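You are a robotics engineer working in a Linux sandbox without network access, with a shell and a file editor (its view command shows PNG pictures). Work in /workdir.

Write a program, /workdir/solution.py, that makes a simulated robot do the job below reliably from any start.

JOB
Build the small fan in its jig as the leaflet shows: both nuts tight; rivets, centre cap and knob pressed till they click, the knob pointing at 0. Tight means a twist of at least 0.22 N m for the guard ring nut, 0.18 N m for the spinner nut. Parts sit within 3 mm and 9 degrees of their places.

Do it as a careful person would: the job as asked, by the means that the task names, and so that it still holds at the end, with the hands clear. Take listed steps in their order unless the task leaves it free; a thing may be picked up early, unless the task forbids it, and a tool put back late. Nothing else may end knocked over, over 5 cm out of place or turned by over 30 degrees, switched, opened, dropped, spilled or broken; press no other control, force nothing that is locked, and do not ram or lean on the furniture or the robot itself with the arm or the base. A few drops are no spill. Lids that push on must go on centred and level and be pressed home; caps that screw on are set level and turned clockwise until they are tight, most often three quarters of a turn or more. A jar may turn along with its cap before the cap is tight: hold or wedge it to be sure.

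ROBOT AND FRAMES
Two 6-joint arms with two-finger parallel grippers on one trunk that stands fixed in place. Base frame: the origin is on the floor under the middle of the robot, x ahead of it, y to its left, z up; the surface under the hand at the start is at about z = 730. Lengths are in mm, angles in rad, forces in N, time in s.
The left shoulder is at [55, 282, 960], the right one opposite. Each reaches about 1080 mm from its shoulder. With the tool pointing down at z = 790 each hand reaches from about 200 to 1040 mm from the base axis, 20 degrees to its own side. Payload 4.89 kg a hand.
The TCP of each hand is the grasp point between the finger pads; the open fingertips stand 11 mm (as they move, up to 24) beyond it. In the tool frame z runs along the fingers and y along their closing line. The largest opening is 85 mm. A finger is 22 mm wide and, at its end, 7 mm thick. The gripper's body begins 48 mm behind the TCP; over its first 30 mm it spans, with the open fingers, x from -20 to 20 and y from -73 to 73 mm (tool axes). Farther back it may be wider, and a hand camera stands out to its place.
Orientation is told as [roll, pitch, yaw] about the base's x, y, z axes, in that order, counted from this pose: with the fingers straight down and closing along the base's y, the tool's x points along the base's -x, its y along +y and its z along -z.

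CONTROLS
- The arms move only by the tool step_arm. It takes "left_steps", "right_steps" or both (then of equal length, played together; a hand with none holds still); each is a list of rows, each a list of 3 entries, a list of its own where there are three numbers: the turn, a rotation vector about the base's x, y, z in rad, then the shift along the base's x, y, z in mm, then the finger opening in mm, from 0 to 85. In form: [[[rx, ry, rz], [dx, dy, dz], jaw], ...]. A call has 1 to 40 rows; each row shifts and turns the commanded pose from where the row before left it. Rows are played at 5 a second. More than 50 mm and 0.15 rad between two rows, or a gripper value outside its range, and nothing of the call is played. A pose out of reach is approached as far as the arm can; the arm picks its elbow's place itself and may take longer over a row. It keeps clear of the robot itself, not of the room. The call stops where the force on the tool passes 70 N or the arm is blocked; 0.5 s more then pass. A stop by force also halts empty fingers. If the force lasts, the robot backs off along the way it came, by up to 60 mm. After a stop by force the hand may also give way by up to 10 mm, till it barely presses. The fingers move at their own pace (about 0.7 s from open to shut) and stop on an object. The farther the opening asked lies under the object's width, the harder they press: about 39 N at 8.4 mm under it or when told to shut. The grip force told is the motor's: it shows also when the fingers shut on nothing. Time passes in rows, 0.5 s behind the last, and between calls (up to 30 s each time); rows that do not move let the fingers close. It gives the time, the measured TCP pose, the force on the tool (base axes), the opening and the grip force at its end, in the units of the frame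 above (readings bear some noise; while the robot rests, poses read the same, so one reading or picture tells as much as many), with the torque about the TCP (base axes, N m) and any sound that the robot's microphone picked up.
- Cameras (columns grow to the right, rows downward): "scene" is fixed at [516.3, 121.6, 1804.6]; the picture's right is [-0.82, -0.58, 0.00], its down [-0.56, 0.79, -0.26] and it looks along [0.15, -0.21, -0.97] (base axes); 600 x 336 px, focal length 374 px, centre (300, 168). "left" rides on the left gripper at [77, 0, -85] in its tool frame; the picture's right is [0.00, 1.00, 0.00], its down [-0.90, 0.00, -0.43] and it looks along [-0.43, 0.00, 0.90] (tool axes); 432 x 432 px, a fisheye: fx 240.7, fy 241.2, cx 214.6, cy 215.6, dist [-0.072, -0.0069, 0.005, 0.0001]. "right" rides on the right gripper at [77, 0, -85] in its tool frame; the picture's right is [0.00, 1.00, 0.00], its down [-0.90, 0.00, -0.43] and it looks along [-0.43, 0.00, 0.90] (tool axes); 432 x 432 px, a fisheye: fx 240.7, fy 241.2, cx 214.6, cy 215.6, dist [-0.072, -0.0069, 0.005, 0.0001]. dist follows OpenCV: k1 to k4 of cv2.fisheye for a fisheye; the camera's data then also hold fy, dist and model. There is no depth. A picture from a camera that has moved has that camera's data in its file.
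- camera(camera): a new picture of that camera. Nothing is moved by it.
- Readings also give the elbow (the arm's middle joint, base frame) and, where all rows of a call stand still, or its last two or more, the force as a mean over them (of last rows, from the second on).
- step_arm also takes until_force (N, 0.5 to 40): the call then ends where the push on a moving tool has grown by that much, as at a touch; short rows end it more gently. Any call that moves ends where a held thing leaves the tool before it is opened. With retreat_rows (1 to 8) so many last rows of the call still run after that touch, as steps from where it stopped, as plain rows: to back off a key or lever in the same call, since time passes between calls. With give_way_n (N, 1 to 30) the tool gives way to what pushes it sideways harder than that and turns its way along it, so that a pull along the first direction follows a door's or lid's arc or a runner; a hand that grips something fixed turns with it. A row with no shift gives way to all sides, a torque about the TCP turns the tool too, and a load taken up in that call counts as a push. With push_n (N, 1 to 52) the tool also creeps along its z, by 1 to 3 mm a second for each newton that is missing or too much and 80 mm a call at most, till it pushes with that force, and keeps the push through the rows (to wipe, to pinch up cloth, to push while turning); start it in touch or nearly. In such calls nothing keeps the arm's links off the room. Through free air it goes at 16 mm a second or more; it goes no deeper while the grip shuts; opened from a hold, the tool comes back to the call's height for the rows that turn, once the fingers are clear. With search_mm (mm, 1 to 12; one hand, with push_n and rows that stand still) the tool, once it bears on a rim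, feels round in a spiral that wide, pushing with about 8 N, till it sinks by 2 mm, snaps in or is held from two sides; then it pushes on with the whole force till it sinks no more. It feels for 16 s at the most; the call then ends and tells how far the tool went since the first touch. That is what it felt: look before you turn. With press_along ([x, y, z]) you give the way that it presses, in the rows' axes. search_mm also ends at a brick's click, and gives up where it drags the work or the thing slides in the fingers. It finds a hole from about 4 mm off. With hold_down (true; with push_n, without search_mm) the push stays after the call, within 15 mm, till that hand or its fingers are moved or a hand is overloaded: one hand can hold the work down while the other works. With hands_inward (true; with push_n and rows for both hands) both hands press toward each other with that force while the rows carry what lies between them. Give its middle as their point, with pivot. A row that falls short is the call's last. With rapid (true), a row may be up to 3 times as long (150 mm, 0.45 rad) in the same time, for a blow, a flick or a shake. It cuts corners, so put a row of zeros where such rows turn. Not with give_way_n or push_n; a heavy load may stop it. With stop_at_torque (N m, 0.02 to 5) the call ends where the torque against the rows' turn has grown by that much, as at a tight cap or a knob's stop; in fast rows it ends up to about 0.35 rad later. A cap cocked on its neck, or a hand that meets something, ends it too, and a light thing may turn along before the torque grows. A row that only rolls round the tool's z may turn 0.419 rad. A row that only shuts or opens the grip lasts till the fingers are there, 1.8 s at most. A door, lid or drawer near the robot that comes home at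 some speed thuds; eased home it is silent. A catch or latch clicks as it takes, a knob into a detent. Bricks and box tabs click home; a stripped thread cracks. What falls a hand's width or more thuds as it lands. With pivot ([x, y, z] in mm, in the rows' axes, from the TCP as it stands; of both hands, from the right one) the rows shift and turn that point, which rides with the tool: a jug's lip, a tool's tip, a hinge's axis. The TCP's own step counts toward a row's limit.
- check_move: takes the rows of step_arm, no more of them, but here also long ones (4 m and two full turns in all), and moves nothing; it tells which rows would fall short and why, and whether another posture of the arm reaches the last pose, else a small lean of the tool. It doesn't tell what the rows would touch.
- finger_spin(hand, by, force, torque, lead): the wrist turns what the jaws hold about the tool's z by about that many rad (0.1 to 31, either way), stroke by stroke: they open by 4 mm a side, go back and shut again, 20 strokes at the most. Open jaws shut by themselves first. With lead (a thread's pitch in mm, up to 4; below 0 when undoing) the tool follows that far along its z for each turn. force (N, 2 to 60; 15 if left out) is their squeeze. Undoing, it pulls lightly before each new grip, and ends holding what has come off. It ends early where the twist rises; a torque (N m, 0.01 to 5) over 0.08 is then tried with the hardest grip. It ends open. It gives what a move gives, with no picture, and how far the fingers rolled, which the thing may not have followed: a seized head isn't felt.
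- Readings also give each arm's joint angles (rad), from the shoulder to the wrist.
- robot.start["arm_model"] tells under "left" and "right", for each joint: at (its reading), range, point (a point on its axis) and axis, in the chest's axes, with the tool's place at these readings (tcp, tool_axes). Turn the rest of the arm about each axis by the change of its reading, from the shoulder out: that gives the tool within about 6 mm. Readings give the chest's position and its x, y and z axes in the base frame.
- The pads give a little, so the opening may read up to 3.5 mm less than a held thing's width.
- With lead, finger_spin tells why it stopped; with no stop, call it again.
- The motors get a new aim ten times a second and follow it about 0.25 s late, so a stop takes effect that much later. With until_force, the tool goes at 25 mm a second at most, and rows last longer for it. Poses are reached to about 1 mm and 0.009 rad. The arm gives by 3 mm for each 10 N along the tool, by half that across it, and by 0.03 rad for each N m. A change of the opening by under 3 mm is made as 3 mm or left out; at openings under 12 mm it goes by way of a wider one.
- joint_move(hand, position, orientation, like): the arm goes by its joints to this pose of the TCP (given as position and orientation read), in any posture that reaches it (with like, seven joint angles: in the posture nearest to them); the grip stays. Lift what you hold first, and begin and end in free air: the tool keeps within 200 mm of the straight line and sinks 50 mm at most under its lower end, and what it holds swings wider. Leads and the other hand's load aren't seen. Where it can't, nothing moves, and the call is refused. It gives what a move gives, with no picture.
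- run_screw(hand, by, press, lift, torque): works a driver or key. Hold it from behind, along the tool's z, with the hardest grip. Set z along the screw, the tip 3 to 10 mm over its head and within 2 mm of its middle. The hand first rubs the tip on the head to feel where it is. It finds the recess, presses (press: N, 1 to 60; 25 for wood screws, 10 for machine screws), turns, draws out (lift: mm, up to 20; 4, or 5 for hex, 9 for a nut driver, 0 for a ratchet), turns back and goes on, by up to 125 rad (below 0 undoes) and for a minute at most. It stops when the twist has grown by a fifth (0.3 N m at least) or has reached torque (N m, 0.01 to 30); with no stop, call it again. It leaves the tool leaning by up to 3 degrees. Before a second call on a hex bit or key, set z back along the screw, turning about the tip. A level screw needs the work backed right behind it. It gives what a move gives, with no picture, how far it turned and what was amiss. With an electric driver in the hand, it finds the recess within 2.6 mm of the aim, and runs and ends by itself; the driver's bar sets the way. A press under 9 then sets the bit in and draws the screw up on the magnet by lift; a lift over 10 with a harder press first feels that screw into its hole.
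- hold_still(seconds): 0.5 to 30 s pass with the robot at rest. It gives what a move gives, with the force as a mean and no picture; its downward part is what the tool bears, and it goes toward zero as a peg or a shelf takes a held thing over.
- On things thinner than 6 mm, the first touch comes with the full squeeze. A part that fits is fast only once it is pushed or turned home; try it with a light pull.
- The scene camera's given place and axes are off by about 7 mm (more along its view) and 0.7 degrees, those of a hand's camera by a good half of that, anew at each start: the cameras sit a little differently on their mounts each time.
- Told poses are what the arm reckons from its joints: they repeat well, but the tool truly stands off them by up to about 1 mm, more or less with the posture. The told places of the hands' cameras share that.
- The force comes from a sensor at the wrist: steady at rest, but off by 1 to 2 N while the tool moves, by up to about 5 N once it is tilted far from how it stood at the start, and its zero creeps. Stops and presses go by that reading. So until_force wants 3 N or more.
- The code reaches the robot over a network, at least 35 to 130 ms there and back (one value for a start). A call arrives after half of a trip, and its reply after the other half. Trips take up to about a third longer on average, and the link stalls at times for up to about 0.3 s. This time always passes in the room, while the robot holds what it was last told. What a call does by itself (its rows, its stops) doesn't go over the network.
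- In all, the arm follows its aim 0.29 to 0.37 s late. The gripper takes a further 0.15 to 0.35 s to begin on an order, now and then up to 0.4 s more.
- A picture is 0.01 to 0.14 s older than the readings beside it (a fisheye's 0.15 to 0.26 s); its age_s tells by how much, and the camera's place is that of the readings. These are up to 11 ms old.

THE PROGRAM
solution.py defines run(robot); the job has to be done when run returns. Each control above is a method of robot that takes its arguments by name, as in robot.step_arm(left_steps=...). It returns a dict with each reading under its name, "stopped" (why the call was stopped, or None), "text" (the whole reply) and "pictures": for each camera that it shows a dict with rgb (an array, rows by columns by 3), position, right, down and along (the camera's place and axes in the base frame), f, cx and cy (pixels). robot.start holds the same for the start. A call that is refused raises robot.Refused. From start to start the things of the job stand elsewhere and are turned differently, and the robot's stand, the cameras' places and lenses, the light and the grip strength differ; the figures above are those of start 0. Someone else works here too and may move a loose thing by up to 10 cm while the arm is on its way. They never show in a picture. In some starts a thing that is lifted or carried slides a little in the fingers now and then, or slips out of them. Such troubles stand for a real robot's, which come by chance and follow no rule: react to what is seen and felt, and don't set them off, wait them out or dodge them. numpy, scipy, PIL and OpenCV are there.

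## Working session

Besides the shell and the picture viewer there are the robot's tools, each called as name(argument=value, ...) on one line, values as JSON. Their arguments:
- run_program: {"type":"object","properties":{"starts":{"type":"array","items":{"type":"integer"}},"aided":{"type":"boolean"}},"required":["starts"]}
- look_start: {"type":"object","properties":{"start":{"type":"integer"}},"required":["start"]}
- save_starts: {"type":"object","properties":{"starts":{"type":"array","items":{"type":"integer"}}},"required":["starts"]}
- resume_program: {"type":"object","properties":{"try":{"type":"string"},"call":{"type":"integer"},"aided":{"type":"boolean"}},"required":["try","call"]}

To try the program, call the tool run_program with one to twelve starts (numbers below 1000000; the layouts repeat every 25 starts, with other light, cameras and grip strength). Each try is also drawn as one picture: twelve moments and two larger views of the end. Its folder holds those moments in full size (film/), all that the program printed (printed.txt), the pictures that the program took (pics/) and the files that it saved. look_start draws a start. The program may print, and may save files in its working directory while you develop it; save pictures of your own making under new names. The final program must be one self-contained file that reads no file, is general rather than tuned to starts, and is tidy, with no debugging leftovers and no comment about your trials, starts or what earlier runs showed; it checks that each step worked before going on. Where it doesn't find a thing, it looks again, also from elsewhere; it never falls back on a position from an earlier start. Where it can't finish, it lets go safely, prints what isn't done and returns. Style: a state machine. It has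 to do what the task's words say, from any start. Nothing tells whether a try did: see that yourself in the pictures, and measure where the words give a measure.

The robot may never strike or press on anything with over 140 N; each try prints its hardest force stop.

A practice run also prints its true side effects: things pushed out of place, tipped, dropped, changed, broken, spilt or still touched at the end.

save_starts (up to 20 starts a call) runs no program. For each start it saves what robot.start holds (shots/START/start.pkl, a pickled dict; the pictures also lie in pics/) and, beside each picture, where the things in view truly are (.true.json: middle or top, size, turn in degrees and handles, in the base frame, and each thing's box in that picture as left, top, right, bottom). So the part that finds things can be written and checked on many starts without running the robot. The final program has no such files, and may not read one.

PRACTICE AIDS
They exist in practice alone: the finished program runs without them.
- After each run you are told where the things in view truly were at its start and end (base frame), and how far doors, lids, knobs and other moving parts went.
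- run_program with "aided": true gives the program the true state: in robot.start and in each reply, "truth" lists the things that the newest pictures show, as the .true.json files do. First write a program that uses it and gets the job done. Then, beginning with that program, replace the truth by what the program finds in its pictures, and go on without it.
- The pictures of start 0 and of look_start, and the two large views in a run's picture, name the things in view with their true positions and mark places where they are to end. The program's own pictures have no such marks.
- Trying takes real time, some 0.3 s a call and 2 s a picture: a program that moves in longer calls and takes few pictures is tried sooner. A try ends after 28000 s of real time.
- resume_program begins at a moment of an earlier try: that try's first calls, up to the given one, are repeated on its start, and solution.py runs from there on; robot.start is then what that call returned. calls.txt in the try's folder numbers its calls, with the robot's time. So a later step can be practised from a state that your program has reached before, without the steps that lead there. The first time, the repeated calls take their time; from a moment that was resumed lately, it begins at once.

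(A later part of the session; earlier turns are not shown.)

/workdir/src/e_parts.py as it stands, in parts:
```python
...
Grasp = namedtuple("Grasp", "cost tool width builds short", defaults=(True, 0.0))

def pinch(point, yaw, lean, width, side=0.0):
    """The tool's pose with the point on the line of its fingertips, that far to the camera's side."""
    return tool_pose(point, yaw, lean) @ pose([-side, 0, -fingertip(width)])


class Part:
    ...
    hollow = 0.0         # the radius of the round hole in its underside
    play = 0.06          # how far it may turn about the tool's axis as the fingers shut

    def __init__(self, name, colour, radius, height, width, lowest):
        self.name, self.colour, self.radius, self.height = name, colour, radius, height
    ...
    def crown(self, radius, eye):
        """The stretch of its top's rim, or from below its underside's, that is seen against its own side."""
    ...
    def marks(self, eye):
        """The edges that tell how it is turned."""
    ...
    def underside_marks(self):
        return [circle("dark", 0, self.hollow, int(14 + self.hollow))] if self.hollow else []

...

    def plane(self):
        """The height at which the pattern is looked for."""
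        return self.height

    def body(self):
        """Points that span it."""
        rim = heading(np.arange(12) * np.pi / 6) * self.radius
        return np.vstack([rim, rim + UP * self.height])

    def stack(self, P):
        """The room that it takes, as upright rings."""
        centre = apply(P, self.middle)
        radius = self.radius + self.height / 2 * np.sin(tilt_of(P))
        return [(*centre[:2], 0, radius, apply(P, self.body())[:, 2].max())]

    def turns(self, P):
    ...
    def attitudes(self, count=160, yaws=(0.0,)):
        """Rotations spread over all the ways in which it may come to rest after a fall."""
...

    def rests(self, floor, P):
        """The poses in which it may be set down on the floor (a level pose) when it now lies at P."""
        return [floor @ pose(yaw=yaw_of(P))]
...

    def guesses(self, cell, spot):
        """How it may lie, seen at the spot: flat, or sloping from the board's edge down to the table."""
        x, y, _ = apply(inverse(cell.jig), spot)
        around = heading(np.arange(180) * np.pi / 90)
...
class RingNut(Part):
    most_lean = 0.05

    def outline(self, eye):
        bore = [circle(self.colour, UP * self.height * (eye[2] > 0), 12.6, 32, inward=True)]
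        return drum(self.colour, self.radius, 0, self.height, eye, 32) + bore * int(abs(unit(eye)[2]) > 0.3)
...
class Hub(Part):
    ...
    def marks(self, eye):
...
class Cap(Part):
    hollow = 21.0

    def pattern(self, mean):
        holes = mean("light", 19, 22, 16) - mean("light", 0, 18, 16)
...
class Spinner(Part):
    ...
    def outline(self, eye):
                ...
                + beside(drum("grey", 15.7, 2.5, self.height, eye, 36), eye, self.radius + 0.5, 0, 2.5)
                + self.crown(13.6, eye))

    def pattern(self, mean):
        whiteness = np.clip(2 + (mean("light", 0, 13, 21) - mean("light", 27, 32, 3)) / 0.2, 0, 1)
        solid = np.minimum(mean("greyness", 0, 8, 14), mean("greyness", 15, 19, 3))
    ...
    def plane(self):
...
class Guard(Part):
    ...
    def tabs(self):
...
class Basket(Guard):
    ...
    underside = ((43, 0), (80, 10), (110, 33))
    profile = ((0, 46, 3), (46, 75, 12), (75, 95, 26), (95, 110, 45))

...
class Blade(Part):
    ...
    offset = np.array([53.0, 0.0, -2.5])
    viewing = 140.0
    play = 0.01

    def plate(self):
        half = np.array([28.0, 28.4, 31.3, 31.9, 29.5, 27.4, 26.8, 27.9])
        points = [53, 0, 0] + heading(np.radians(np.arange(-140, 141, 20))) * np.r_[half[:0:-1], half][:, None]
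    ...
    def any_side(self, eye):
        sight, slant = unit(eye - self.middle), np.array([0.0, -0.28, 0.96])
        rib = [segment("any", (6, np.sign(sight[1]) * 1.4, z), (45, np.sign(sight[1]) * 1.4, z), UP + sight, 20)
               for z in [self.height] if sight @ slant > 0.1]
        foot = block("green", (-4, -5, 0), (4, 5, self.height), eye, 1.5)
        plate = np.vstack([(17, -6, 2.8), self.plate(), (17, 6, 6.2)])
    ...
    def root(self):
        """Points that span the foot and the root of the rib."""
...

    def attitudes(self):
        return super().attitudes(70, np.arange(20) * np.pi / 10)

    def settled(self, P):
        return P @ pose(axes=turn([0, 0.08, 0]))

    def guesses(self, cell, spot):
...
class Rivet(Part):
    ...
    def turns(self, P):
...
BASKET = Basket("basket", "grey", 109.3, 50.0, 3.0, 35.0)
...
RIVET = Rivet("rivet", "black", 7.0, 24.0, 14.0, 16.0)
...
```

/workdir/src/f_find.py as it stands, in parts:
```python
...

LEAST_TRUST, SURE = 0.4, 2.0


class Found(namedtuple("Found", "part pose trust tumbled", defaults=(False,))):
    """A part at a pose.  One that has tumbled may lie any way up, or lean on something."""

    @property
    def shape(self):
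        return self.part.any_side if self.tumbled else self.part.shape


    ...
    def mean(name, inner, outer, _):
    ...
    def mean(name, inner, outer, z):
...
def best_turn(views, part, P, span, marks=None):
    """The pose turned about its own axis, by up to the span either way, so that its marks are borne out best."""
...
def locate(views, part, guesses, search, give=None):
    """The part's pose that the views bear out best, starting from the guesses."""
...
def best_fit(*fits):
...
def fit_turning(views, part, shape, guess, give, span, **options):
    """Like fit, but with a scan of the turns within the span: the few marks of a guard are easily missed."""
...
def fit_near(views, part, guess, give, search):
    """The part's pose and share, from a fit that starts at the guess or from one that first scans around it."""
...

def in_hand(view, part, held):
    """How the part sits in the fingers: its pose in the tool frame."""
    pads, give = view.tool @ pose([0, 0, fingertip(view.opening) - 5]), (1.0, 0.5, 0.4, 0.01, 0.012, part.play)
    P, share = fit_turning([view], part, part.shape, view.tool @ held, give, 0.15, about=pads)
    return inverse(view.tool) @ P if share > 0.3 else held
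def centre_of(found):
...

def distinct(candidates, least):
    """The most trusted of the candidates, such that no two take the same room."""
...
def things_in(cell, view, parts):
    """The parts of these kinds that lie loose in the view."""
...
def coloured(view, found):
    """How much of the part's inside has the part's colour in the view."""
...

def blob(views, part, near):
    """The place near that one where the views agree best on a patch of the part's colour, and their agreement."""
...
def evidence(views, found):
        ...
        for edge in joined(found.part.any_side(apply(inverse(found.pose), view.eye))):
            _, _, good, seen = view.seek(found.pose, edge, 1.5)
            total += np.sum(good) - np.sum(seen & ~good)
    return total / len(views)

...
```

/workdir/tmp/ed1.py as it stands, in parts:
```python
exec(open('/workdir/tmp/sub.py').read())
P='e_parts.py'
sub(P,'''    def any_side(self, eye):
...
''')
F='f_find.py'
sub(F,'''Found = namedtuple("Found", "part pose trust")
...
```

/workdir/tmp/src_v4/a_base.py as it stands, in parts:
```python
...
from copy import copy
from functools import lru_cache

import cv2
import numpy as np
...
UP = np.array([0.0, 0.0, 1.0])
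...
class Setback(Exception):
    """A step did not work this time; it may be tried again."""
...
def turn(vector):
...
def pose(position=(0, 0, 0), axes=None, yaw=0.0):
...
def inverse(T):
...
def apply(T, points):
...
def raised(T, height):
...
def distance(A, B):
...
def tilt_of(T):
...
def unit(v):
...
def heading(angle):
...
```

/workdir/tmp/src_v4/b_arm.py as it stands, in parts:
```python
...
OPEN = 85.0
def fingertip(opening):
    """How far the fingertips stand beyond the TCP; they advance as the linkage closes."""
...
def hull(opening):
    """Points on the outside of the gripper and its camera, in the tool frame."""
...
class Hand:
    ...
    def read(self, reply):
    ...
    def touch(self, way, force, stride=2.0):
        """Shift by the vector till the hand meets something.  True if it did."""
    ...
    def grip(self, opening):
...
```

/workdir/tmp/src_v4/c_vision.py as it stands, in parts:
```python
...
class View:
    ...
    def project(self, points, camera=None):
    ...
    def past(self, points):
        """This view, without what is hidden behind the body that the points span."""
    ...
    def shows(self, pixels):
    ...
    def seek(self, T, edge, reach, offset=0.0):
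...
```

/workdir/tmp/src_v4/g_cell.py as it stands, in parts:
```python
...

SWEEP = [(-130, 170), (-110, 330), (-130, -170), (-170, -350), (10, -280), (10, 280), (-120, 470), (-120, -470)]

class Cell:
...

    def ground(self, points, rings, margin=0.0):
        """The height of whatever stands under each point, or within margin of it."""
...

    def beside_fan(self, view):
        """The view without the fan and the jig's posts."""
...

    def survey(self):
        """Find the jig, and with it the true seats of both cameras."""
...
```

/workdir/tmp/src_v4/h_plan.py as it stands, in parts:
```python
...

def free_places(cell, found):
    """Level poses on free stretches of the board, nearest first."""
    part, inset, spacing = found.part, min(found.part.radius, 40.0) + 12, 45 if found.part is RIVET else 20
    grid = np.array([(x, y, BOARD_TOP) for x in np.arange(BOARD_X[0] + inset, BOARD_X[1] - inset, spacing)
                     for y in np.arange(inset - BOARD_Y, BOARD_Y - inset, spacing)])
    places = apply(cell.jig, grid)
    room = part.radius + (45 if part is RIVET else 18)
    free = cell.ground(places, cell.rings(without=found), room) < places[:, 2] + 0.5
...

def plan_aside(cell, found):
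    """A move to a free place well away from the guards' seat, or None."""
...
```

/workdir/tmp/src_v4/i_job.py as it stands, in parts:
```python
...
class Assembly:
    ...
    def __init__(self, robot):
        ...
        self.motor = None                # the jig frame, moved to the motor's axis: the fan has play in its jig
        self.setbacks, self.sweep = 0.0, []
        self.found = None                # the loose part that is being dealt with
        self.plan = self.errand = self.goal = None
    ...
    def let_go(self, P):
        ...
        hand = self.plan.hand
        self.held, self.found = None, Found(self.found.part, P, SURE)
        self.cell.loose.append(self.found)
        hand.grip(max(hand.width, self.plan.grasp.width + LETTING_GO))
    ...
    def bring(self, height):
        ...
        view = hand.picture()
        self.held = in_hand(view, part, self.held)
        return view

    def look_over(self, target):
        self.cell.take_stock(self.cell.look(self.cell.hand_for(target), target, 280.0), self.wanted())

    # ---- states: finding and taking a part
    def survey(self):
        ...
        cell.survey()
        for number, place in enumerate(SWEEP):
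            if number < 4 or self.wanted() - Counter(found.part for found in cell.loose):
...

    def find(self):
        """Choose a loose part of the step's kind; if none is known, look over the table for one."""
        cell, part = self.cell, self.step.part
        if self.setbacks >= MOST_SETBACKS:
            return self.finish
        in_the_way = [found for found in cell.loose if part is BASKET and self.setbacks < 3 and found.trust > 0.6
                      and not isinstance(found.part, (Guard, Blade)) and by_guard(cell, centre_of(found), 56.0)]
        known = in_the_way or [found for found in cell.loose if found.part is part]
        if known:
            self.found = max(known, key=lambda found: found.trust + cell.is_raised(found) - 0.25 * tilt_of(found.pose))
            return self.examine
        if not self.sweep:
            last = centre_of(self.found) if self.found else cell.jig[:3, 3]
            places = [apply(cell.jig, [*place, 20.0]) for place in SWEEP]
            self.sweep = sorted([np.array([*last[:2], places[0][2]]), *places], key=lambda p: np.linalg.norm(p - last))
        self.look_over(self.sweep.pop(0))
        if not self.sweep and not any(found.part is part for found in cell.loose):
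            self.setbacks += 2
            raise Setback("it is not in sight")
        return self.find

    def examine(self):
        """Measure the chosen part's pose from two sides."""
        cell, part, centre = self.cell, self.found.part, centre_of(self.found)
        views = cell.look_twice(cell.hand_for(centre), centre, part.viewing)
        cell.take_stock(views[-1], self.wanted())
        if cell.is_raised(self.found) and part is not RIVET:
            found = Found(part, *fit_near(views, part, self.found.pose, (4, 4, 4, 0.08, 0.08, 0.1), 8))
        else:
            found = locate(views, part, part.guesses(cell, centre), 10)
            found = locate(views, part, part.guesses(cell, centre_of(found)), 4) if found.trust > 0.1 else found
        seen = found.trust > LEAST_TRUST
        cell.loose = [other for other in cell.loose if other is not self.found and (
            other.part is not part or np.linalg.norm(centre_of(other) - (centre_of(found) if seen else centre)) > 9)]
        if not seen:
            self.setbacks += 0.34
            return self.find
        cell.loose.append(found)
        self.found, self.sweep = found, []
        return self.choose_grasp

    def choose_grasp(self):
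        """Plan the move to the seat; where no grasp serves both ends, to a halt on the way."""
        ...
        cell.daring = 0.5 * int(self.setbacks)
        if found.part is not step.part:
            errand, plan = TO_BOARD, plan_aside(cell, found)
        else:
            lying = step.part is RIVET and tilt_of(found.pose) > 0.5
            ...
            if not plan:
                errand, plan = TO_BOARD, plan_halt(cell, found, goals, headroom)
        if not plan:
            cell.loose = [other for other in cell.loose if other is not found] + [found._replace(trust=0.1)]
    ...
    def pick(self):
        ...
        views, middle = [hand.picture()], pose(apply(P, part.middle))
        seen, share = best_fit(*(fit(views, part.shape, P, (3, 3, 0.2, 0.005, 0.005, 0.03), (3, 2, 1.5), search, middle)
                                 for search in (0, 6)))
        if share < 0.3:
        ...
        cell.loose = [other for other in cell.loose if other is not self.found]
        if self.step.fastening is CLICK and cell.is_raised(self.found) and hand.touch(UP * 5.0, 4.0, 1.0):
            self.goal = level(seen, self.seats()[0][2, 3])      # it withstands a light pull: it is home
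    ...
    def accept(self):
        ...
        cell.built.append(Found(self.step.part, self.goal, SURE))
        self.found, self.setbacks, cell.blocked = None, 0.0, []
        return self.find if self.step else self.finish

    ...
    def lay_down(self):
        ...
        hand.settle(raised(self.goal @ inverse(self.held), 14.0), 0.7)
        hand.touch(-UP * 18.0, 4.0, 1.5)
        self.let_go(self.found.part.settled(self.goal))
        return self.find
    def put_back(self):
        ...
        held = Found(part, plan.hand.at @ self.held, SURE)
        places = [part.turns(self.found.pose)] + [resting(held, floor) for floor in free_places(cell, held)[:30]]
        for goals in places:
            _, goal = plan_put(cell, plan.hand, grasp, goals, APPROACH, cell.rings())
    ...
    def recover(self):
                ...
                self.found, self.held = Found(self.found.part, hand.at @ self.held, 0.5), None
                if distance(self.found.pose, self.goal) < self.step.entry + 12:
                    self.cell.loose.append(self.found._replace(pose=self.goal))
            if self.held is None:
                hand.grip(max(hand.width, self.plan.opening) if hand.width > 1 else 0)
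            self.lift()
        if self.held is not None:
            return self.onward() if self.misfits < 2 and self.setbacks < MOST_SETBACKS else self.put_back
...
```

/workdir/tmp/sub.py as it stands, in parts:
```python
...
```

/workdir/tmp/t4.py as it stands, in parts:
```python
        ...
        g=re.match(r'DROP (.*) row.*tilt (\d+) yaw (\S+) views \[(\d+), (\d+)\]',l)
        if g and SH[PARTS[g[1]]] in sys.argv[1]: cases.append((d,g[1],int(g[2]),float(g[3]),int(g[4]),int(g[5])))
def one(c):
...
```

View /workdir/tmp/m.png

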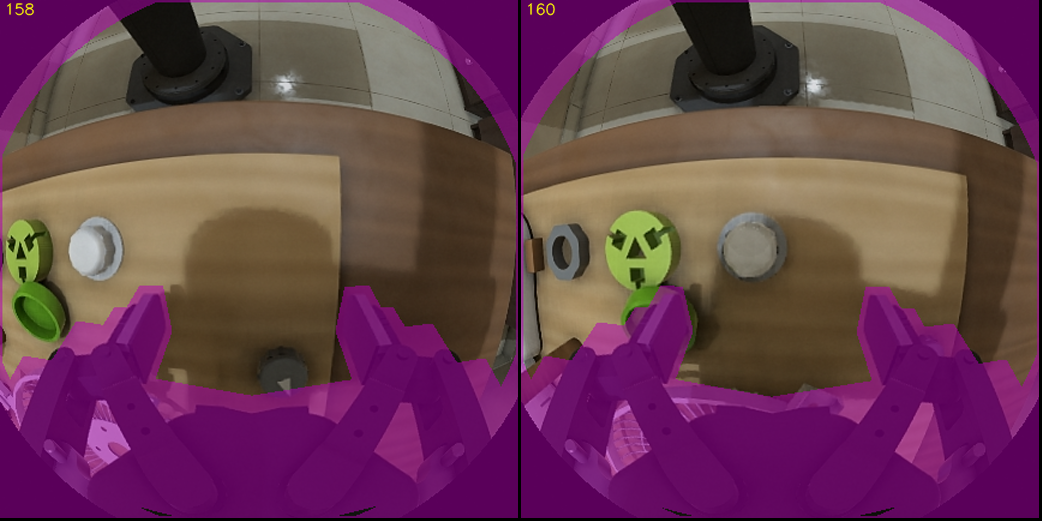

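```bash
cd /workdir && cat > tmp/ed2.py <<'E'
exec(open('/workdir/tmp/sub.py').read())
P='e_parts.py'; F='f_find.py'
sub(P,'''    hollow = 21.0

''','''    hollow = 21.3

    def outline(self, eye):
        return drum("green", 24.3, 0, self.height - 2.0, eye) + self.crown(23.0, eye)

''')
sub(P,'''                + self.crown(13.6, eye))

    def pattern(self, mean):
        whiteness''','''                + self.crown(13.6, eye) * int(eye[2] > 0))

    def any_side(self, eye):
        rim = circle("any", UP * (self.height - 1.5), 15.3, 36)
        before_flange = np.linalg.norm(rim.points + (rim.points - eye) * 17 / abs(eye[2] - 19.5) - UP * 2.5, axis=1) < 19
        return super().any_side(eye) + [subset(rim, before_flange & (np.sum(rim.outward * (eye - rim.points), 1) < 0))]

    def pattern(self, mean):
        whiteness''')
sub(P,'''        sight, slant = unit(eye - self.middle), np.array([0.0, -0.28, 0.96])
        rib = [segment("any", (6, np.sign(sight[1]) * 1.4, z), (45, np.sign(sight[1]) * 1.4, z), UP + sight, 20)
               for z in [self.height] if sight @ slant > 0.1]
''','''        above = (eye - self.middle) @ [0.0, -0.28, 0.96] > 0
        rib = (block("any", (8, -1.4, 4.7), (45, 1.4, self.height), eye, 2.0) if above
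               else [segment("any", (12, 0, 3.5), (48, 0, 3.5), (0, 1, 0), 18)])
''')
sub(F,'''            _, _, good, seen = view.seek(found.pose, edge, 1.5)
            total += np.sum(good) - np.sum(seen & ~good)
''','''            pixels, _, good, seen = view.seek(found.pose, edge, 1.5)
            good &= np.linalg.norm(pixels - view.project(apply(found.pose, edge.points)), axis=1) < 1.2
            total += np.sum(good) - np.sum(seen & ~good)
''')
sub(P,'''int(14 + self.hollow))]''','''int(20 + self.hollow))]''')
E
python3 tmp/ed2.py; sed -i "s/if g and SH\[PARTS\[g\[1\]\]\] in sys.argv\[1\]:/if g and SH[PARTS[g[1]]] in sys.argv[1] and (d[-3:],g[4])!=('110','158'):/" tmp/t4.py; python3 tmp/t4.py bCSH
```

```text
105 53 b t13 -> t9 err [1. 1. 1.] spot [-0. -3. -5.] 7s [(68, 0.72, 9), (52, 0.59, 173)]
105 80 b t30 -> t29 err [ 1.  0. -0.] spot [  3.   0. -17.] 7s [(50, 0.6, 29), (40, 0.59, 152)]
105 104 b t13 -> t9 err [1. 1. 0.] spot [ -1.  -4. -11.] 7s [(82, 0.72, 9), (49, 0.62, 175)]
105 124 b t24 -> t25 err [ 1.  1. -0.] spot [-7. -1.  1.] 7s [(66, 0.67, 25), (52, 0.62, 155)]
105 151 C t0 -> t5 err [0. 0. 0.] spot [-0. -1.  1.] 1s [(36, 0.72, 5), (6, 0.46, 177)]
105 171 C t0 -> t8 err [ 0.  0. -0.] spot [ 1.  0. -1.] 1s [(46, 0.91, 8), (13, 0.53, 174)]
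105 281 S t124 -> t125 err [ 1.  0. -1.] spot [-3. -1. -7.] 1s [(51, 0.67, 125), (-18, 0.35, 64)]
105 301 H t180 -> t178 err [1. 0. 1.] spot [ 2. -1. -1.] 2s [(64, 0.79, 178), (35, 0.6, 2)]
106 51 b t109 -> t112 err [-0.  0. -1.] spot [-1.  7. -9.] 7s [(60, 0.67, 112), (-5, 0.39, 68)]
106 71 b t13 -> t8 err [-1.  1. -0.] spot [  9.  -0. -21.] 6s [(56, 0.55, 8), (52, 0.49, 170)]
!106 98 b t13 -> t170 err [-1.  1.  5.] spot [ 4. -2. -8.] 6s [(62, 0.51, 170), (57, 0.53, 8)]
!106 206 S t34 -> t8 err [-1.  6.  2.] spot [  2.   1. -11.] 1s [(20, 0.61, 9), (7, 0.53, 174)]
109 53 b t6 -> t4 err [-1.  1.  1.] spot [-2.  0. -6.] 6s [(80, 0.66, 4), (44, 0.6, 175)]
109 73 b t5 -> t3 err [-2.  0.  1.] spot [-7.  6. -1.] 6s [(85, 0.74, 3), (76, 0.75, 173)]
109 93 b t140 -> t141 err [-0.  1.  0.] spot [ 1. -7.  7.] 6s [(56, 0.64, 141), (34, 0.55, 41)]
109 117 b t140 -> t144 err [0. 1. 0.] spot [ -1.   2. -13.] 6s [(50, 0.6, 144), (30, 0.51, 41)]
109 138 C t0 -> t7 err [-0. -0. -0.] spot [-5. -1.  4.] 1s [(40, 0.88, 7), (22, 0.82, 39)]
109 218 S t0 -> t5 err [-1.  1.  1.] spot [  3.   0. -16.] 1s [(38, 0.78, 3), (30, 0.7, 180)]
109 238 S t30 -> t21 err [ 2.  1. -1.] spot [  4.   1. -11.] 1s [(26, 0.65, 21), (18, 0.57, 174)]
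109 259 H t0 -> t3 err [-0.  1.  2.] spot [ 3. -1. -1.] 1s [(86, 0.82, 3), (48, 0.76, 176)]
109 279 H t90 -> t90 err [-0.  0.  1.] spot [-3. -1.  5.] 1s [(65, 0.85, 90)]
110 57 b t13 -> t11 err [-2.  1.  1.] spot [ 0. -1. -4.] 7s [(75, 0.69, 11), (48, 0.65, 175)]
110 84 b t13 -> t9 err [-2.  1.  1.] spot [-7.  4. 24.] 7s [(86, 0.74, 9), (52, 0.61, 167)]
110 111 b t13 -> t9 err [-2.  1.  1.] spot [-5.  4. 20.] 6s [(80, 0.71, 9), (52, 0.65, 165)]
!110 138 C t155 -> t176 err [ 0.  0. -3.] spot [-1. -2.  2.] 1s [(48, 0.6, 176), (36, 0.67, 7)]
!110 178 S t0 -> t178 err [ -0.   0. -17.] spot [-1. -1.  7.] 1s [(30, 0.7, 178), (28, 0.65, 21)]
110 198 S t103 -> t104 err [-1. -0. -1.] spot [1. 1. 4.] 1s [(28, 0.71, 104), (-6, 0.41, 77)]
110 218 H t24 -> t22 err [-1.  0.  0.] spot [ 2.  1. -5.] 1s [(70, 0.79, 22), (40, 0.7, 159)]
!110 238 H t180 -> t166 err [ 1. -0.  3.] spot [ 1. -2. -4.] 1s [(56, 0.74, 166), (27, 0.55, 13)]
```

```bash
cd /workdir && cat > tmp/ed3.py <<'E'
exec(open('/workdir/tmp/sub.py').read())
P='e_parts.py'; F='f_find.py'; C='g_cell.py'; H='h_plan.py'; J='i_job.py'
# ---- parts
sub(P,'''

def pinch(point, yaw, lean, width, side=0.0):''','''# Where fingers can close on a part in any attitude: the point between them and their closing line.
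Nip = namedtuple("Nip", "cost point across width")


def pinch(point, yaw, lean, width, side=0.0):''')
sub(P,'''    play = 0.06          # how far it may turn about the tool's axis as the fingers shut
''','''    play = 0.06          # how far it may turn about the tool's axis as the fingers shut
    side_tilt = np.pi / 2    # its tilt when it rests on its side
''')
sub(P,'''    def stack(self, P):
        """The room that it takes, as upright rings."""''','''    def skin(self):
        """Points all over it."""
        rim = heading(np.arange(36) * np.pi / 18) * self.width / 2
        return np.vstack([rim + UP * z for z in np.linspace(0, self.height, 4)])

    def stack(self, P):
        """The room that it takes, as upright rings."""''')
sub(P,'''    def rests(self, floor, P):
        """The poses in which''','''    def nips(self):
        lines = heading(np.arange(12) * np.pi / 6)
        return ([Nip(0.0, self.middle, line, self.width) for line in heading(np.arange(12) * np.pi / 12)]
                + [Nip(0.5, self.middle + line * (self.width / 2 - 6), UP, self.height) for line in lines])

    def lies(self):
        """The ways to let go of it on the board, so that it falls upright or stays on its side: cost, and its up."""
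        tilts = [(tilt + 0.2, tilt) for tilt in (0.25, 0.5, 0.75, 0.95)] + [(2.5, self.side_tilt)]
        return [(0.0, UP)] + [(cost, way * np.sin(tilt) + UP * np.cos(tilt))
                              for cost, tilt in tilts if tilt for way in heading(np.arange(24) * np.pi / 12)]

    def rests(self, floor, P):
        """The poses in which''')
sub(P,'''    most_lean = 0.05
    hollow = 2.5
''','''    most_lean = 0.05
    hollow = 2.5
    side_tilt = 1.85
''')
sub(P,'''    def plane(self):
        return 8.0
''','''    def plane(self):
        return 8.0

    def body(self):
        rim = heading(np.arange(12) * np.pi / 6)
        return np.vstack([rim * self.radius, rim * self.width / 2 + UP * self.height])

    def skin(self):
        return np.vstack([super().skin(), heading(np.arange(36) * np.pi / 18) * self.radius + UP * 1.5])

    def nips(self):
        return [Nip(cost, UP * z, line, width) for cost, z, width in ((0.0, 13.0, self.width), (0.3, 2.0, 42.0))
                for line in heading(np.arange(12) * np.pi / 12)]
''')
sub(P,'''    viewing = 140.0
    play = 0.01
''','''    viewing = 140.0
    play = 0.01
    side_tilt = None
    across, normal = np.array([0.0, 0.96, 0.28]), np.array([0.0, -0.28, 0.96])     # of its plate
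''')
sub(P,'''(eye - self.middle) @ [0.0, -0.28, 0.96] > 0''','''(eye - self.middle) @ self.normal > 0''')
sub(P,'''    def stack(self, P):
        top = apply(P, self.body())[:, 2].max()
        return [(*apply(P, [x, 0, 8])[:2], 0, radius, top) for x, radius in ((0, 7), (14, 8), (32, 19), (53, 30))]
''','''    def skin(self):
        rim = np.vstack([(17, -6, 2.8), self.plate(), (17, 6, 6.2)])
        plate = [rim + share * (self.middle - rim) for share in (0, 0.15, 0.3, 0.5, 0.75)]
        rib = [(x, 0, z) for x in np.arange(4, 46, 4) for z in (4, 9, self.height)]
        return np.vstack([*plate, (rim[1:] + rim[:-1]) / 2, rib, self.root()[:8]])

    def stack(self, P):
        top = apply(P, self.body())[:, 2].max()
        return [(*apply(P, [x, 0, 8])[:2], 0, radius, top) for x, radius in ((0, 7), (14, 8), (32, 19), (53, 30))]

    def nips(self):
        sideways = np.array([0.0, 1.0, 0.0])
        return [*(Nip(0.0, np.array([x, 0, 13.5]), sideways, self.width) for x in (17, 23, 32)),
                Nip(0.2, UP * 7.0, sideways, 10.0), Nip(0.5, self.middle + [3, 0, 0], self.across, 58.5),
                *(Nip(0.5, self.middle + (x, 0, 0) + y * self.across, self.normal, 2.0)
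                  for x, y in ((18, 0), (12, 16), (12, -16), (0, 19), (0, -19)))]
''')
sub(P,'''    def guesses(self, cell, spot):
        return [pose([*spot[:2], cell.jig[2, 3] + BOARD_TOP])]
''','''    def attitudes(self):
        return super().attitudes(300, np.arange(6) * np.pi / 12)[:420]

    def guesses(self, cell, spot):
        return [pose([*spot[:2], cell.jig[2, 3] + BOARD_TOP])]
''')
sub(P,'''    profile = ((0, 46, 3), (46, 75, 12), (75, 95, 26), (95, 110, 45))''','''    profile = ((0, 46, 3), (46, 58, 6), (58, 68, 9), (68, 77, 12), (77, 85, 16), (85, 92, 21), (92, 98, 27),
               (98, 110, 45))''')
# ---- finding
sub(F,'''LEAST_TRUST, SURE = 0.4, 2.0


class Found(namedtuple("Found", "part pose trust tumbled", defaults=(False,))):
    """A part at a pose.  One that has tumbled may lie any way up, or lean on something."""

    @property
    def shape(self):
        return self.part.any_side if self.tumbled else self.part.shape
''','''# A part that has tumbled may lie any way up, or lean on something.
Found = namedtuple("Found", "part pose trust tumbled", defaults=(False,))
LEAST_TRUST, SURE = 0.4, 2.0
''')
sub(F,'''def in_hand(view, part, held):''','''def in_hand(view, part, shape, held):''')
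sub(F,'''fit_turning([view], part, part.shape, view.tool @ held''','''fit_turning([view], part, shape, view.tool @ held''')
sub(F,'''def distinct(candidates, least):''','''def coincide(found, other):
    reach = max(9.0, 0.7 * min(found.part.radius, other.part.radius))
    return np.linalg.norm(centre_of(found) - centre_of(other)) < reach


def distinct(candidates, least):''')
s=open('src/'+F).read(); s=s[:s.index('def blob(')]+'''def strays(cell, view, part):
    """The places, nearest first, at which the view shows a patch of the part's colour that nothing known explains."""
    view, table = cell.unexplained(view), cell.jig[2, 3]
    (colour,), seen, points = view.plan(pose([*view.eye[:2], table + 15]), 280, 2.0, [part.colour + "ness"])
    x, y, _ = np.moveaxis(apply(inverse(cell.jig), points), -1, 0)
    colour *= seen & (x > TABLE_FRONT) & (x < 170) & (np.abs(y) < -WALL_Y - 30)
    solid = cv2.morphologyEx(colour, cv2.MORPH_OPEN, np.ones((4, 4), np.uint8))
    rays = [np.linspace(view.eye, points[k], 80) for k in peaks(disc_mean(solid, min(part.radius, 24) / 2), 22, 0.3)]
    return [ray[np.argmax(ray[:, 2] < np.maximum(cell.ground(ray, cell.rings()) + 8, table + 16))] for ray in rays]


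def blob(views, part, near):
    """The place near that one at which the views agree best on a patch of the part's colour."""
    steps = np.arange(-40, 41, 4.0)
    places = np.stack(np.meshgrid(steps, steps, np.arange(-100, 61, 5.0)), -1).reshape(-1, 3)
    score = np.exp(-np.sum((places / [90, 90, 300]) ** 2, 1))
    for view in views:
        radius = min(part.radius, 24) * view.focal[0] / np.linalg.norm(near - view.eye)
        patch = disc_mean(view.features[part.colour + "ness"] * view.free, radius)
        score *= 0.05 + map_coordinates(patch, view.project(near + places).T[::-1], order=1)
    return near + places[np.argmax(score)]


def evidence(cell, views, found):
    """The edge points that the views bear out, less those that they do not; sinking in or floating counts against."""
    part, P, total = found.part, found.pose, 0.0
    for view in views:
        for edge in joined(part.any_side(apply(inverse(P), view.eye))):
            pixels, _, good, seen = view.seek(P, edge, 1.5)
            good &= np.linalg.norm(pixels - view.project(apply(P, edge.points)), axis=1) < 1.2
            total += np.sum(good) - np.sum(seen & ~good)
    points = apply(P, part.body())
    sunk = np.max(cell.floor(points) - points[:, 2])
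    afloat = np.min(points[:, 2] - cell.ground(points, [ring for other in cell.loose + cell.built
                                                        if not coincide(found, other)
                                                        for ring in other.part.stack(other.pose)], 3.0))
    return total / len(views) - 6 * max(0.0, sunk - 2.5) - 2 * np.clip(afloat - 2.5, 0, 10)


def locate_tumbled(cell, views, part, spot):
    """The pose of a part that lies near the spot, any way up."""
    def promise(P):
        return sum(view.best_offset(P, joined(part.any_side(apply(inverse(P), view.eye))), 16, 4.0)[1]
                   for view in views)

    def refit(P, give, reaches, search=0):
        P, share = fit(views, part.any_side, P, give, reaches, search, pose(apply(P, part.middle)))
        found = Found(part, P, share, True)
        return found._replace(trust=share * min(1.0, 1.3 * np.mean([coloured(view, found) for view in views])))

    guesses = sorted((pose(spot, R) @ pose(-part.middle) for R in part.attitudes()), key=promise)[-16:]
    rough = sorted((refit(P, (15, 15, 15, 0.2, 0.2, 0.2), (7, 5, 4, 3), 16) for P in guesses),
                   key=lambda found: found.trust)[-4:]
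    flip = pose(part.middle, turn([np.pi, 0, 0])) @ pose(-part.middle)
    poses = [P for found in rough for P in (found.pose, found.pose @ flip)]
    if part.marks(views[0].eye):
        poses = [best_turn(views, part, P, np.pi / part.folds, part.any_side) for P in poses]
    fits = [refit(P, (4, 4, 4, 0.1, 0.1, 0.1), (4, 3, 2, 1.5)) for P in poses]
    return max(fits, key=lambda found: evidence(cell, views, found))


def reconsider(cell, views, usual, spot):
    """The part as it was found in one of its usual poses, unless the views speak for another."""
    part, other = usual.part, locate_tumbled(cell, views, usual.part, spot)
    if tilt_of(other.pose) < 0.5 and not cell.is_raised(other):
        again = locate(views, part, part.guesses(cell, centre_of(other)), 6)
        usual = max(usual, again, key=lambda found: found.trust)
    alike = (np.linalg.norm(centre_of(usual) - centre_of(other)) < 3.5
             and usual.pose[:3, 2] @ other.pose[:3, 2] > np.cos(0.25))
    better = not alike and evidence(cell, views, other) > evidence(cell, views, usual) + 4
    return other if other.trust > LEAST_TRUST and (better or usual.trust <= LEAST_TRUST) else usual
'''
open('src/'+F,'w').write(s)
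# ---- cell
sub(C,'''SWEEP = [(-130, 170), (-110, 330), (-130, -170), (-170, -350), (10, -280), (10, 280), (-120, 470), (-120, -470)]''',
'''SWEEP = [(-130, 170), (-110, 330), (-130, -170), (-170, -350), (10, -280), (10, 280), (-120, 470), (-120, -470),
         (-200, 70), (-200, -70), (0, 0)]''')
sub(C,'''    def ground(self, points, rings, margin=0.0):''','''    def floor(self, points):
        """The height of the board or the table under each point."""
        return self.jig[2, 3] + BOARD_TOP * on_board(*apply(inverse(self.jig), points).T[:2])

    def ground(self, points, rings, margin=0.0):''')
s=open('src/'+C).read(); a=s.index('    def beside_fan'); b=s.index('    def survey')
s=s[:a]+'''    def look_aslant(self, hand, target, away):
        """A picture of the target from the side that is turned away from the fan."""
        x, y, _ = self.jig[:3, 3] - target
        yaw = np.arctan2(y, abs(x)) * (1 if np.hypot(x, y) > BASKET.radius or target[2] < self.jig[2, 3] + 80 else -1)
        return self.look(hand, target, away, np.clip(yaw, -1.4, 1.4), 0.3)

    def without(self, view, bodies):
        """The view without bodies that are each spanned by level circles (x, y, radius, z) in the jig frame."""
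        around = heading(np.arange(12) * np.pi / 6)
        for body in bodies + [[(-168, 0, 43, 9), (-168, 0, 43, 46), (-60, 0, 22, 50)]]:
            view = view.past(apply(self.jig, np.vstack([around * r + [x, y, z] for x, y, r, z in body])))
        return view

    def beside_fan(self, view):
        """The view without the fan and the jig's posts."""
        bodies = [[(0, 0, 46, 9), (0, 0, 46, 84), (0, 0, 3, 130)]]
        bodies += [[(x, y, 10, 9), (x, y, 10, POST_TOP)] for x, y, _ in POSTS]
        if len(self.built) > 1:
            bodies.append([(0, 0, 26, 176), (0, 0, 92, 130), (0, 0, 92, 100)])
        if len(self.built) > 7:
            bodies += [[(0, 0, 112, 136), (0, 0, 112, 120)]]
            bodies += [[(x, y, 14, 125), (x, y, 14, 145)] for x, y, _ in POSTS]
        return self.without(view, bodies)

    def unexplained(self, view, but=None):
        """The view without the fan's body and the solid portions of all known parts but that one."""
        view = self.without(view, [[(0, 0, 46, 9), (0, 0, 46, 87)]])
        for found in self.loose + self.built:
            for points in found.part.solids() if found is not but else ():
                view = view.past(apply(found.pose, points))
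        return view

    def take_stock(self, view, wanted):
        """Bring the list of loose parts up to date with the view; wanted tells how many there are of each."""
        def in_plain_sight(found, view):
            ray = unit(centre_of(found) - view.eye)
            return ray[2] < -0.87 and view.shows(view.project(apply(found.pose, found.part.body()))).all()

        tumbled = [found for found in self.loose
                   if found.tumbled and not (in_plain_sight(found, view) and coloured(view, found) < 0.3)]
        view = self.beside_fan(view)
        kept = [found for found in self.loose if not found.tumbled and not in_plain_sight(found, view)]
        ranked = [found for found in distinct(things_in(self, view, wanted) + kept, LEAST_TRUST)
                  if not any(coincide(found, other) for other in tumbled)]
        self.loose = tumbled + [found for k, found in enumerate(ranked) if wanted[found.part] + (found.part is RIVET)
                                > sum(other.part is found.part for other in ranked[:k])]

'''+s[b:]
open('src/'+C,'w').write(s)
sub(P,'''    def skin(self):
        """Points all over it."""''','''    def solids(self):
        """Sets of points that span what cannot be seen through."""
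        return [self.body()]

    def skin(self):
        """Points all over it."""''')
sub(P,'''    def stack(self, P):
        base = P[2, 3]''','''    def solids(self):
        around = heading(np.arange(12) * np.pi / 6)
        return [around * self.profile[0][1] + UP * self.profile[0][2],
                *(tab + UP * self.tab_top + around * self.tab_radius for tab in self.tabs())]

    def stack(self, P):
        base = P[2, 3]''')
# ---- planning
sub(H,'''def free_places(cell, found):
    """Level poses on free stretches of the board, nearest first."""
    part, inset, spacing = found.part, min(found.part.radius, 40.0) + 12, 45 if found.part is RIVET else 20
''','''def free_places(cell, found, roomy=False):
    """Level poses on free stretches of the board, nearest first."""
    part, roomy = found.part, roomy or found.part is RIVET
    inset, spacing = min(part.radius, 40.0) + 12, 45 if roomy else 20
''')
sub(H,'''(45 if part is RIVET else 18)''','''(45 if roomy else 18)''')
sub(H,'''def plan_aside(cell, found):''','''def nip_grasps(found):
    """All grasps from above in which the fingers close on the part and pass the rest of it."""
    up, skin = found.pose[2, :3], found.part.skin()
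    for nip in found.part.nips():
        tip, upright = fingertip(nip.width), unit(up - (up @ nip.across) * nip.across)
        for y, lean in product((nip.across, -nip.across), np.arange(-1.1, 1.11, 0.22)):
            z = turn(y * lean) @ -upright
            for cost, side, depth in ((0.0, 0, 7), (0.2, 0, 4), (0.3, 7, 3), (0.3, -7, 3)) * int(z @ up < -0.42):
                tool = pose(nip.point, np.c_[np.cross(y, z), y, z]) @ pose([-side, 0, depth - tip])
                q = apply(inverse(tool), np.vstack([skin - way * upright for way in (0, 8, 16, 24)]))
                beyond = np.abs(q[:, 1]) - nip.width / 2
                if not np.any((np.abs(q[:, 0]) < 12) & (q[:, 2] < tip + 0.5) & (beyond < 16)
                              & ((beyond > 1) | (q[:, 2] < -40))):
                    yield Grasp(nip.cost + cost + 0.5 * abs(up @ y), tool, nip.width, False)


def best_lie(part, grasp, lies):
    """The cheapest of the lies that the board leaves the hand room for: its cost, its up, and the hand's shortfall."""
    costs, ups = map(np.array, zip(*lies))
    points = hull(round(grasp.width + LETTING_GO))
    lowest = np.min(apply(grasp.tool, points) @ ups.T + 0.06 * np.minimum(points[:, 2:], 0), 0)
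    short = np.maximum(0.0, np.min(part.body() @ ups.T, 0) + 2.0 - lowest)
    lean = np.arccos(np.clip(-ups @ grasp.tool[:3, 2], -1, 1))
    costs = np.where((short < 7) & (lean < 1.25), costs + 0.1 * short + 0.3 * lean, np.inf)
    best = np.argmin(costs)
    return costs[best], ups[best], short[best]


def laid(part, floor, up):
    """The part's poses, at any turn, in which it just touches the floor with that direction of it pointing up."""
    tilt = turn(unit(np.cross(up, UP) + [1e-9, 0, 0]) * np.arccos(np.clip(up[2], -1, 1)))
    points = part.body() @ tilt.T
    lying = pose(-np.r_[points[:, :2].mean(0), points[:, 2].min()], tilt)
    return [floor @ pose(yaw=yaw) @ lying for yaw in np.arange(16) * np.pi / 8]


def plan_righting(cell, found):
    """A move, with any grasp, that leaves the part on a free place and as near to upright as can be, or None."""
    part, rings, options = found.part, cell.rings(without=found), []
    lies = part.lies() + [(4.5, found.pose[2, :3])]
    for grasp in nip_grasps(found):
        lie_cost, up, short = best_lie(part, grasp, lies)
        pick = [found.pose @ grasp.tool]
        for hand, hand_cost in cell.hands_for(found) * int(lie_cost < np.inf):
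            order = ranked(cell, hand, pick, APPROACH)
            for extra, margin, gap in APPROACHES:
                opening = min(OPEN, grasp.width + 2 * gap)
                cost, k = first_clear(cell, hand, pick, order, opening, rings, margin)
                if k is not None:
                    options.append(Plan(grasp.cost + lie_cost + hand_cost + extra + cost, hand,
                                        grasp._replace(short=short), pick[0], opening, up))
                    break
    places = (free_places(cell, found, True) + free_places(cell, found))[:16]
    for plan, floor in product(sorted(options, key=lambda plan: plan.cost)[:40], places):
        _, goal = plan_put(cell, plan.hand, plan.grasp, laid(part, floor, plan.goal), APPROACH, rings)
        if goal is not None:
            return plan._replace(goal=goal)
    return None


def plan_aside(cell, found):''')
sub('a_base.py','''from functools import lru_cache
''','''from functools import lru_cache
from itertools import product
''')
# ---- job
sub(J,'''        self.setbacks, self.sweep = 0.0, []
''','''        self.setbacks, self.sweep = 0.0, []      # how much has gone wrong in this step; places still to look at
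        self.fallen, self.ruled_out = set(), []  # kinds of parts that have fallen; places that only looked like them
''')
sub(J,'''        self.held, self.found = None, Found(self.found.part, P, SURE)
''','''        part = self.found.part
        self.held, self.found = None, Found(part, P, SURE, part is not RIVET and tilt_of(P) > 0.2)
''')
sub(J,'''        self.held = in_hand(view, part, self.held)
        return view

    def look_over(self, target):
        self.cell.take_stock(self.cell.look(self.cell.hand_for(target), target, 280.0), self.wanted())
''','''        self.held = in_hand(view, part, self.edges(), self.held)
        return view

    def edges(self):
        """The part's shape as the camera of the gripping hand sees it."""
        return self.found.part.shape if self.plan.grasp.builds else self.found.part.any_side

    def look_over(self, target):
        view = self.cell.look(self.cell.hand_for(target), target, 280.0)
        self.cell.take_stock(view, self.wanted())
        return view

    def search_from(self, point):
        """Set out to look over the table, beginning at that point."""
        places = [apply(self.cell.jig, [*place, 20.0]) for place in SWEEP]
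        first = np.array([*point[:2], places[0][2]])
        self.sweep, self.ruled_out = sorted([first, *places], key=lambda place: np.linalg.norm(place - first)), []

    def known(self):
        return [found for found in self.cell.loose if found.part is self.step.part]
''')
sub(J,'''        for number, place in enumerate(SWEEP):''','''        for number, place in enumerate(SWEEP[:8]):''')
s=open('src/'+J).read(); a=s.index('    def find(self)'); b=s.index('    def choose_grasp')
s=s[:a]+'''    def find(self):
        """Choose a loose part of the step's kind, or one that is in the basket's way."""
        cell, part = self.cell, self.step.part
        if self.setbacks >= MOST_SETBACKS:
            return self.finish
        if not self.known() and not self.sweep:
            self.search_from(centre_of(self.found) if self.found else cell.jig[:3, 3])
        if self.sweep and len(self.known()) < self.wanted()[part]:
            return self.search
        in_the_way = [found for found in cell.loose if part is BASKET and self.setbacks < 3 and found.trust > 0.6
                      and not isinstance(found.part, (Guard, Blade)) and by_guard(cell, centre_of(found), 56.0)]
        self.found = max(in_the_way or self.known(), key=lambda found: (
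            found.trust * (1 + 2 * found.tumbled) + cell.is_raised(found) - 0.25 * tilt_of(found.pose)))
        return self.examine

    def search(self):
        """Look at the next place for a part that is missing; any unexplained patch of its colour may be it."""
        cell, part, target = self.cell, self.step.part, self.sweep.pop(0)
        view = self.look_over(target)
        if part is not RIVET and len(self.known()) < self.wanted()[part]:
            places = [place for place in strays(cell, view, part)
                      if all(np.linalg.norm((place - other)[:2]) > 25 for other in self.ruled_out)]
            cell.loose += [Found(part, pose(place - part.middle), LEAST_TRUST + 0.05 - 0.01 * k, True)
                           for k, place in enumerate(places[:2])]
        if not self.sweep and not self.known():
            self.setbacks += 2
            raise Setback("it is not in sight")
        return self.find

    def examine(self):
        """Measure the chosen part's pose from two sides, and from a third where it may have tumbled."""
        cell, part, centre = self.cell, self.found.part, centre_of(self.found)
        hand = cell.hand_for(centre)
        views = cell.look_twice(hand, centre, part.viewing)
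        cell.take_stock(views[-1], self.wanted())
        cell.loose = [other for other in cell.loose if other is not self.found]
        if cell.is_raised(self.found) and part is not RIVET:
            found = Found(part, *fit_near(views, part, self.found.pose, (4, 4, 4, 0.08, 0.08, 0.1), 8))
        else:
            found = locate(views, part, part.guesses(cell, centre), 10)
            found = locate(views, part, part.guesses(cell, centre_of(found)), 4) if found.trust > 0.1 else found
        cell.loose = [other for other in cell.loose if not coincide(other, self.found)]
        if part is not RIVET and (self.found.tumbled or part in self.fallen or self.setbacks >= 2):
            views.append(cell.look_aslant(hand, centre, part.viewing))
            found = reconsider(cell, views, found, blob([cell.unexplained(view) for view in views], part, centre))
        if found.trust <= LEAST_TRUST or any(coincide(found, other) for other in cell.built):
            self.setbacks += 0.2 if self.found.tumbled else 0.34
            self.ruled_out.append(centre)
            return self.find
        cell.loose = [other for other in cell.loose
                      if not coincide(found, other) and not (other.tumbled and other.trust <= LEAST_TRUST + 0.05)]
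        cell.loose.append(found)
        self.found, self.sweep = found, []
        return self.choose_grasp

'''+s[b:]
open('src/'+J,'w').write(s)
sub(J,'''        if found.part is not step.part:
            errand, plan = TO_BOARD, plan_aside(cell, found)
''','''        if found.tumbled:
            errand, plan = TO_BOARD, plan_righting(cell, found)
        elif found.part is not step.part:
            errand, plan = TO_BOARD, plan_aside(cell, found)
''')
sub(J,'''                errand, plan = TO_BOARD, plan_halt(cell, found, goals, headroom)
''','''                errand, plan = TO_BOARD, plan_halt(cell, found, goals, headroom) or plan_righting(cell, found)
''')
sub(J,'''        seen, share = best_fit(*(fit(views, part.shape, P, (3, 3, 0.2, 0.005, 0.005, 0.03), (3, 2, 1.5), search, middle)
                                 for search in (0, 6)))''','''        give = (3, 3, 1, 0.05, 0.05, 0.05) if self.found.tumbled else (3, 3, 0.2, 0.005, 0.005, 0.03)
        seen, share = best_fit(*(fit(views, self.edges(), P, give, (3, 2, 1.5), search, middle) for search in (0, 6)))''')
sub(J,'''        if self.step.fastening is CLICK and cell.is_raised(self.found) and hand.touch(UP * 5.0, 4.0, 1.0):''',
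'''        seated = self.step.fastening is CLICK and cell.is_raised(self.found) and not self.found.tumbled
        if seated and hand.touch(UP * 5.0, 4.0, 1.0):''')
sub(J,'''        hand.touch(-UP * 18.0, 4.0, 1.5)
        self.let_go(self.found''','''        hand.touch(-UP * (17.5 - self.plan.grasp.short), 4.0, 1.5)
        self.let_go(self.found''')
sub(J,'''        places = [part.turns(self.found.pose)] + [resting(held, floor) for floor in free_places(cell, held)[:30]]
        for goals in places:''','''        floors = free_places(cell, held)[:30]
        for goals in ([part.turns(self.found.pose)] * (not self.found.tumbled)
                      + [resting(held, floor) for floor in floors]
                      + [laid(part, floor, held.pose[2, :3]) for floor in floors]):''')
sub(J,'''                if distance(self.found.pose, self.goal) < self.step.entry + 12:
                    self.cell.loose.append(self.found._replace(pose=self.goal))
            if self.held is None:
                hand.grip(max(hand.width, self.plan.opening) if hand.width > 1 else 0)
            self.lift()
''','''                self.fallen.add(self.found.part)
                self.search_from(centre_of(self.found))
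                if distance(self.found.pose, self.goal) < self.step.entry + 12:
                    self.cell.loose.append(self.found._replace(pose=self.goal))
            if self.held is None:
                hand.grip(max(hand.width, self.plan.opening) if hand.width > 1 else 0)
            hand.play([self.cell.within_reach(hand, raised(hand.aim, way)) for way in (3, 7, 12, 18, 26)], rest=2)
''')
sub(J,'''        self.found, self.setbacks, cell.blocked = None, 0.0, []
''','''        self.found, self.setbacks, self.sweep, cell.blocked = None, 0.0, [], []
''')
E
python3 tmp/ed3.py && ./build.sh
```

```text
built 2289 lines
```

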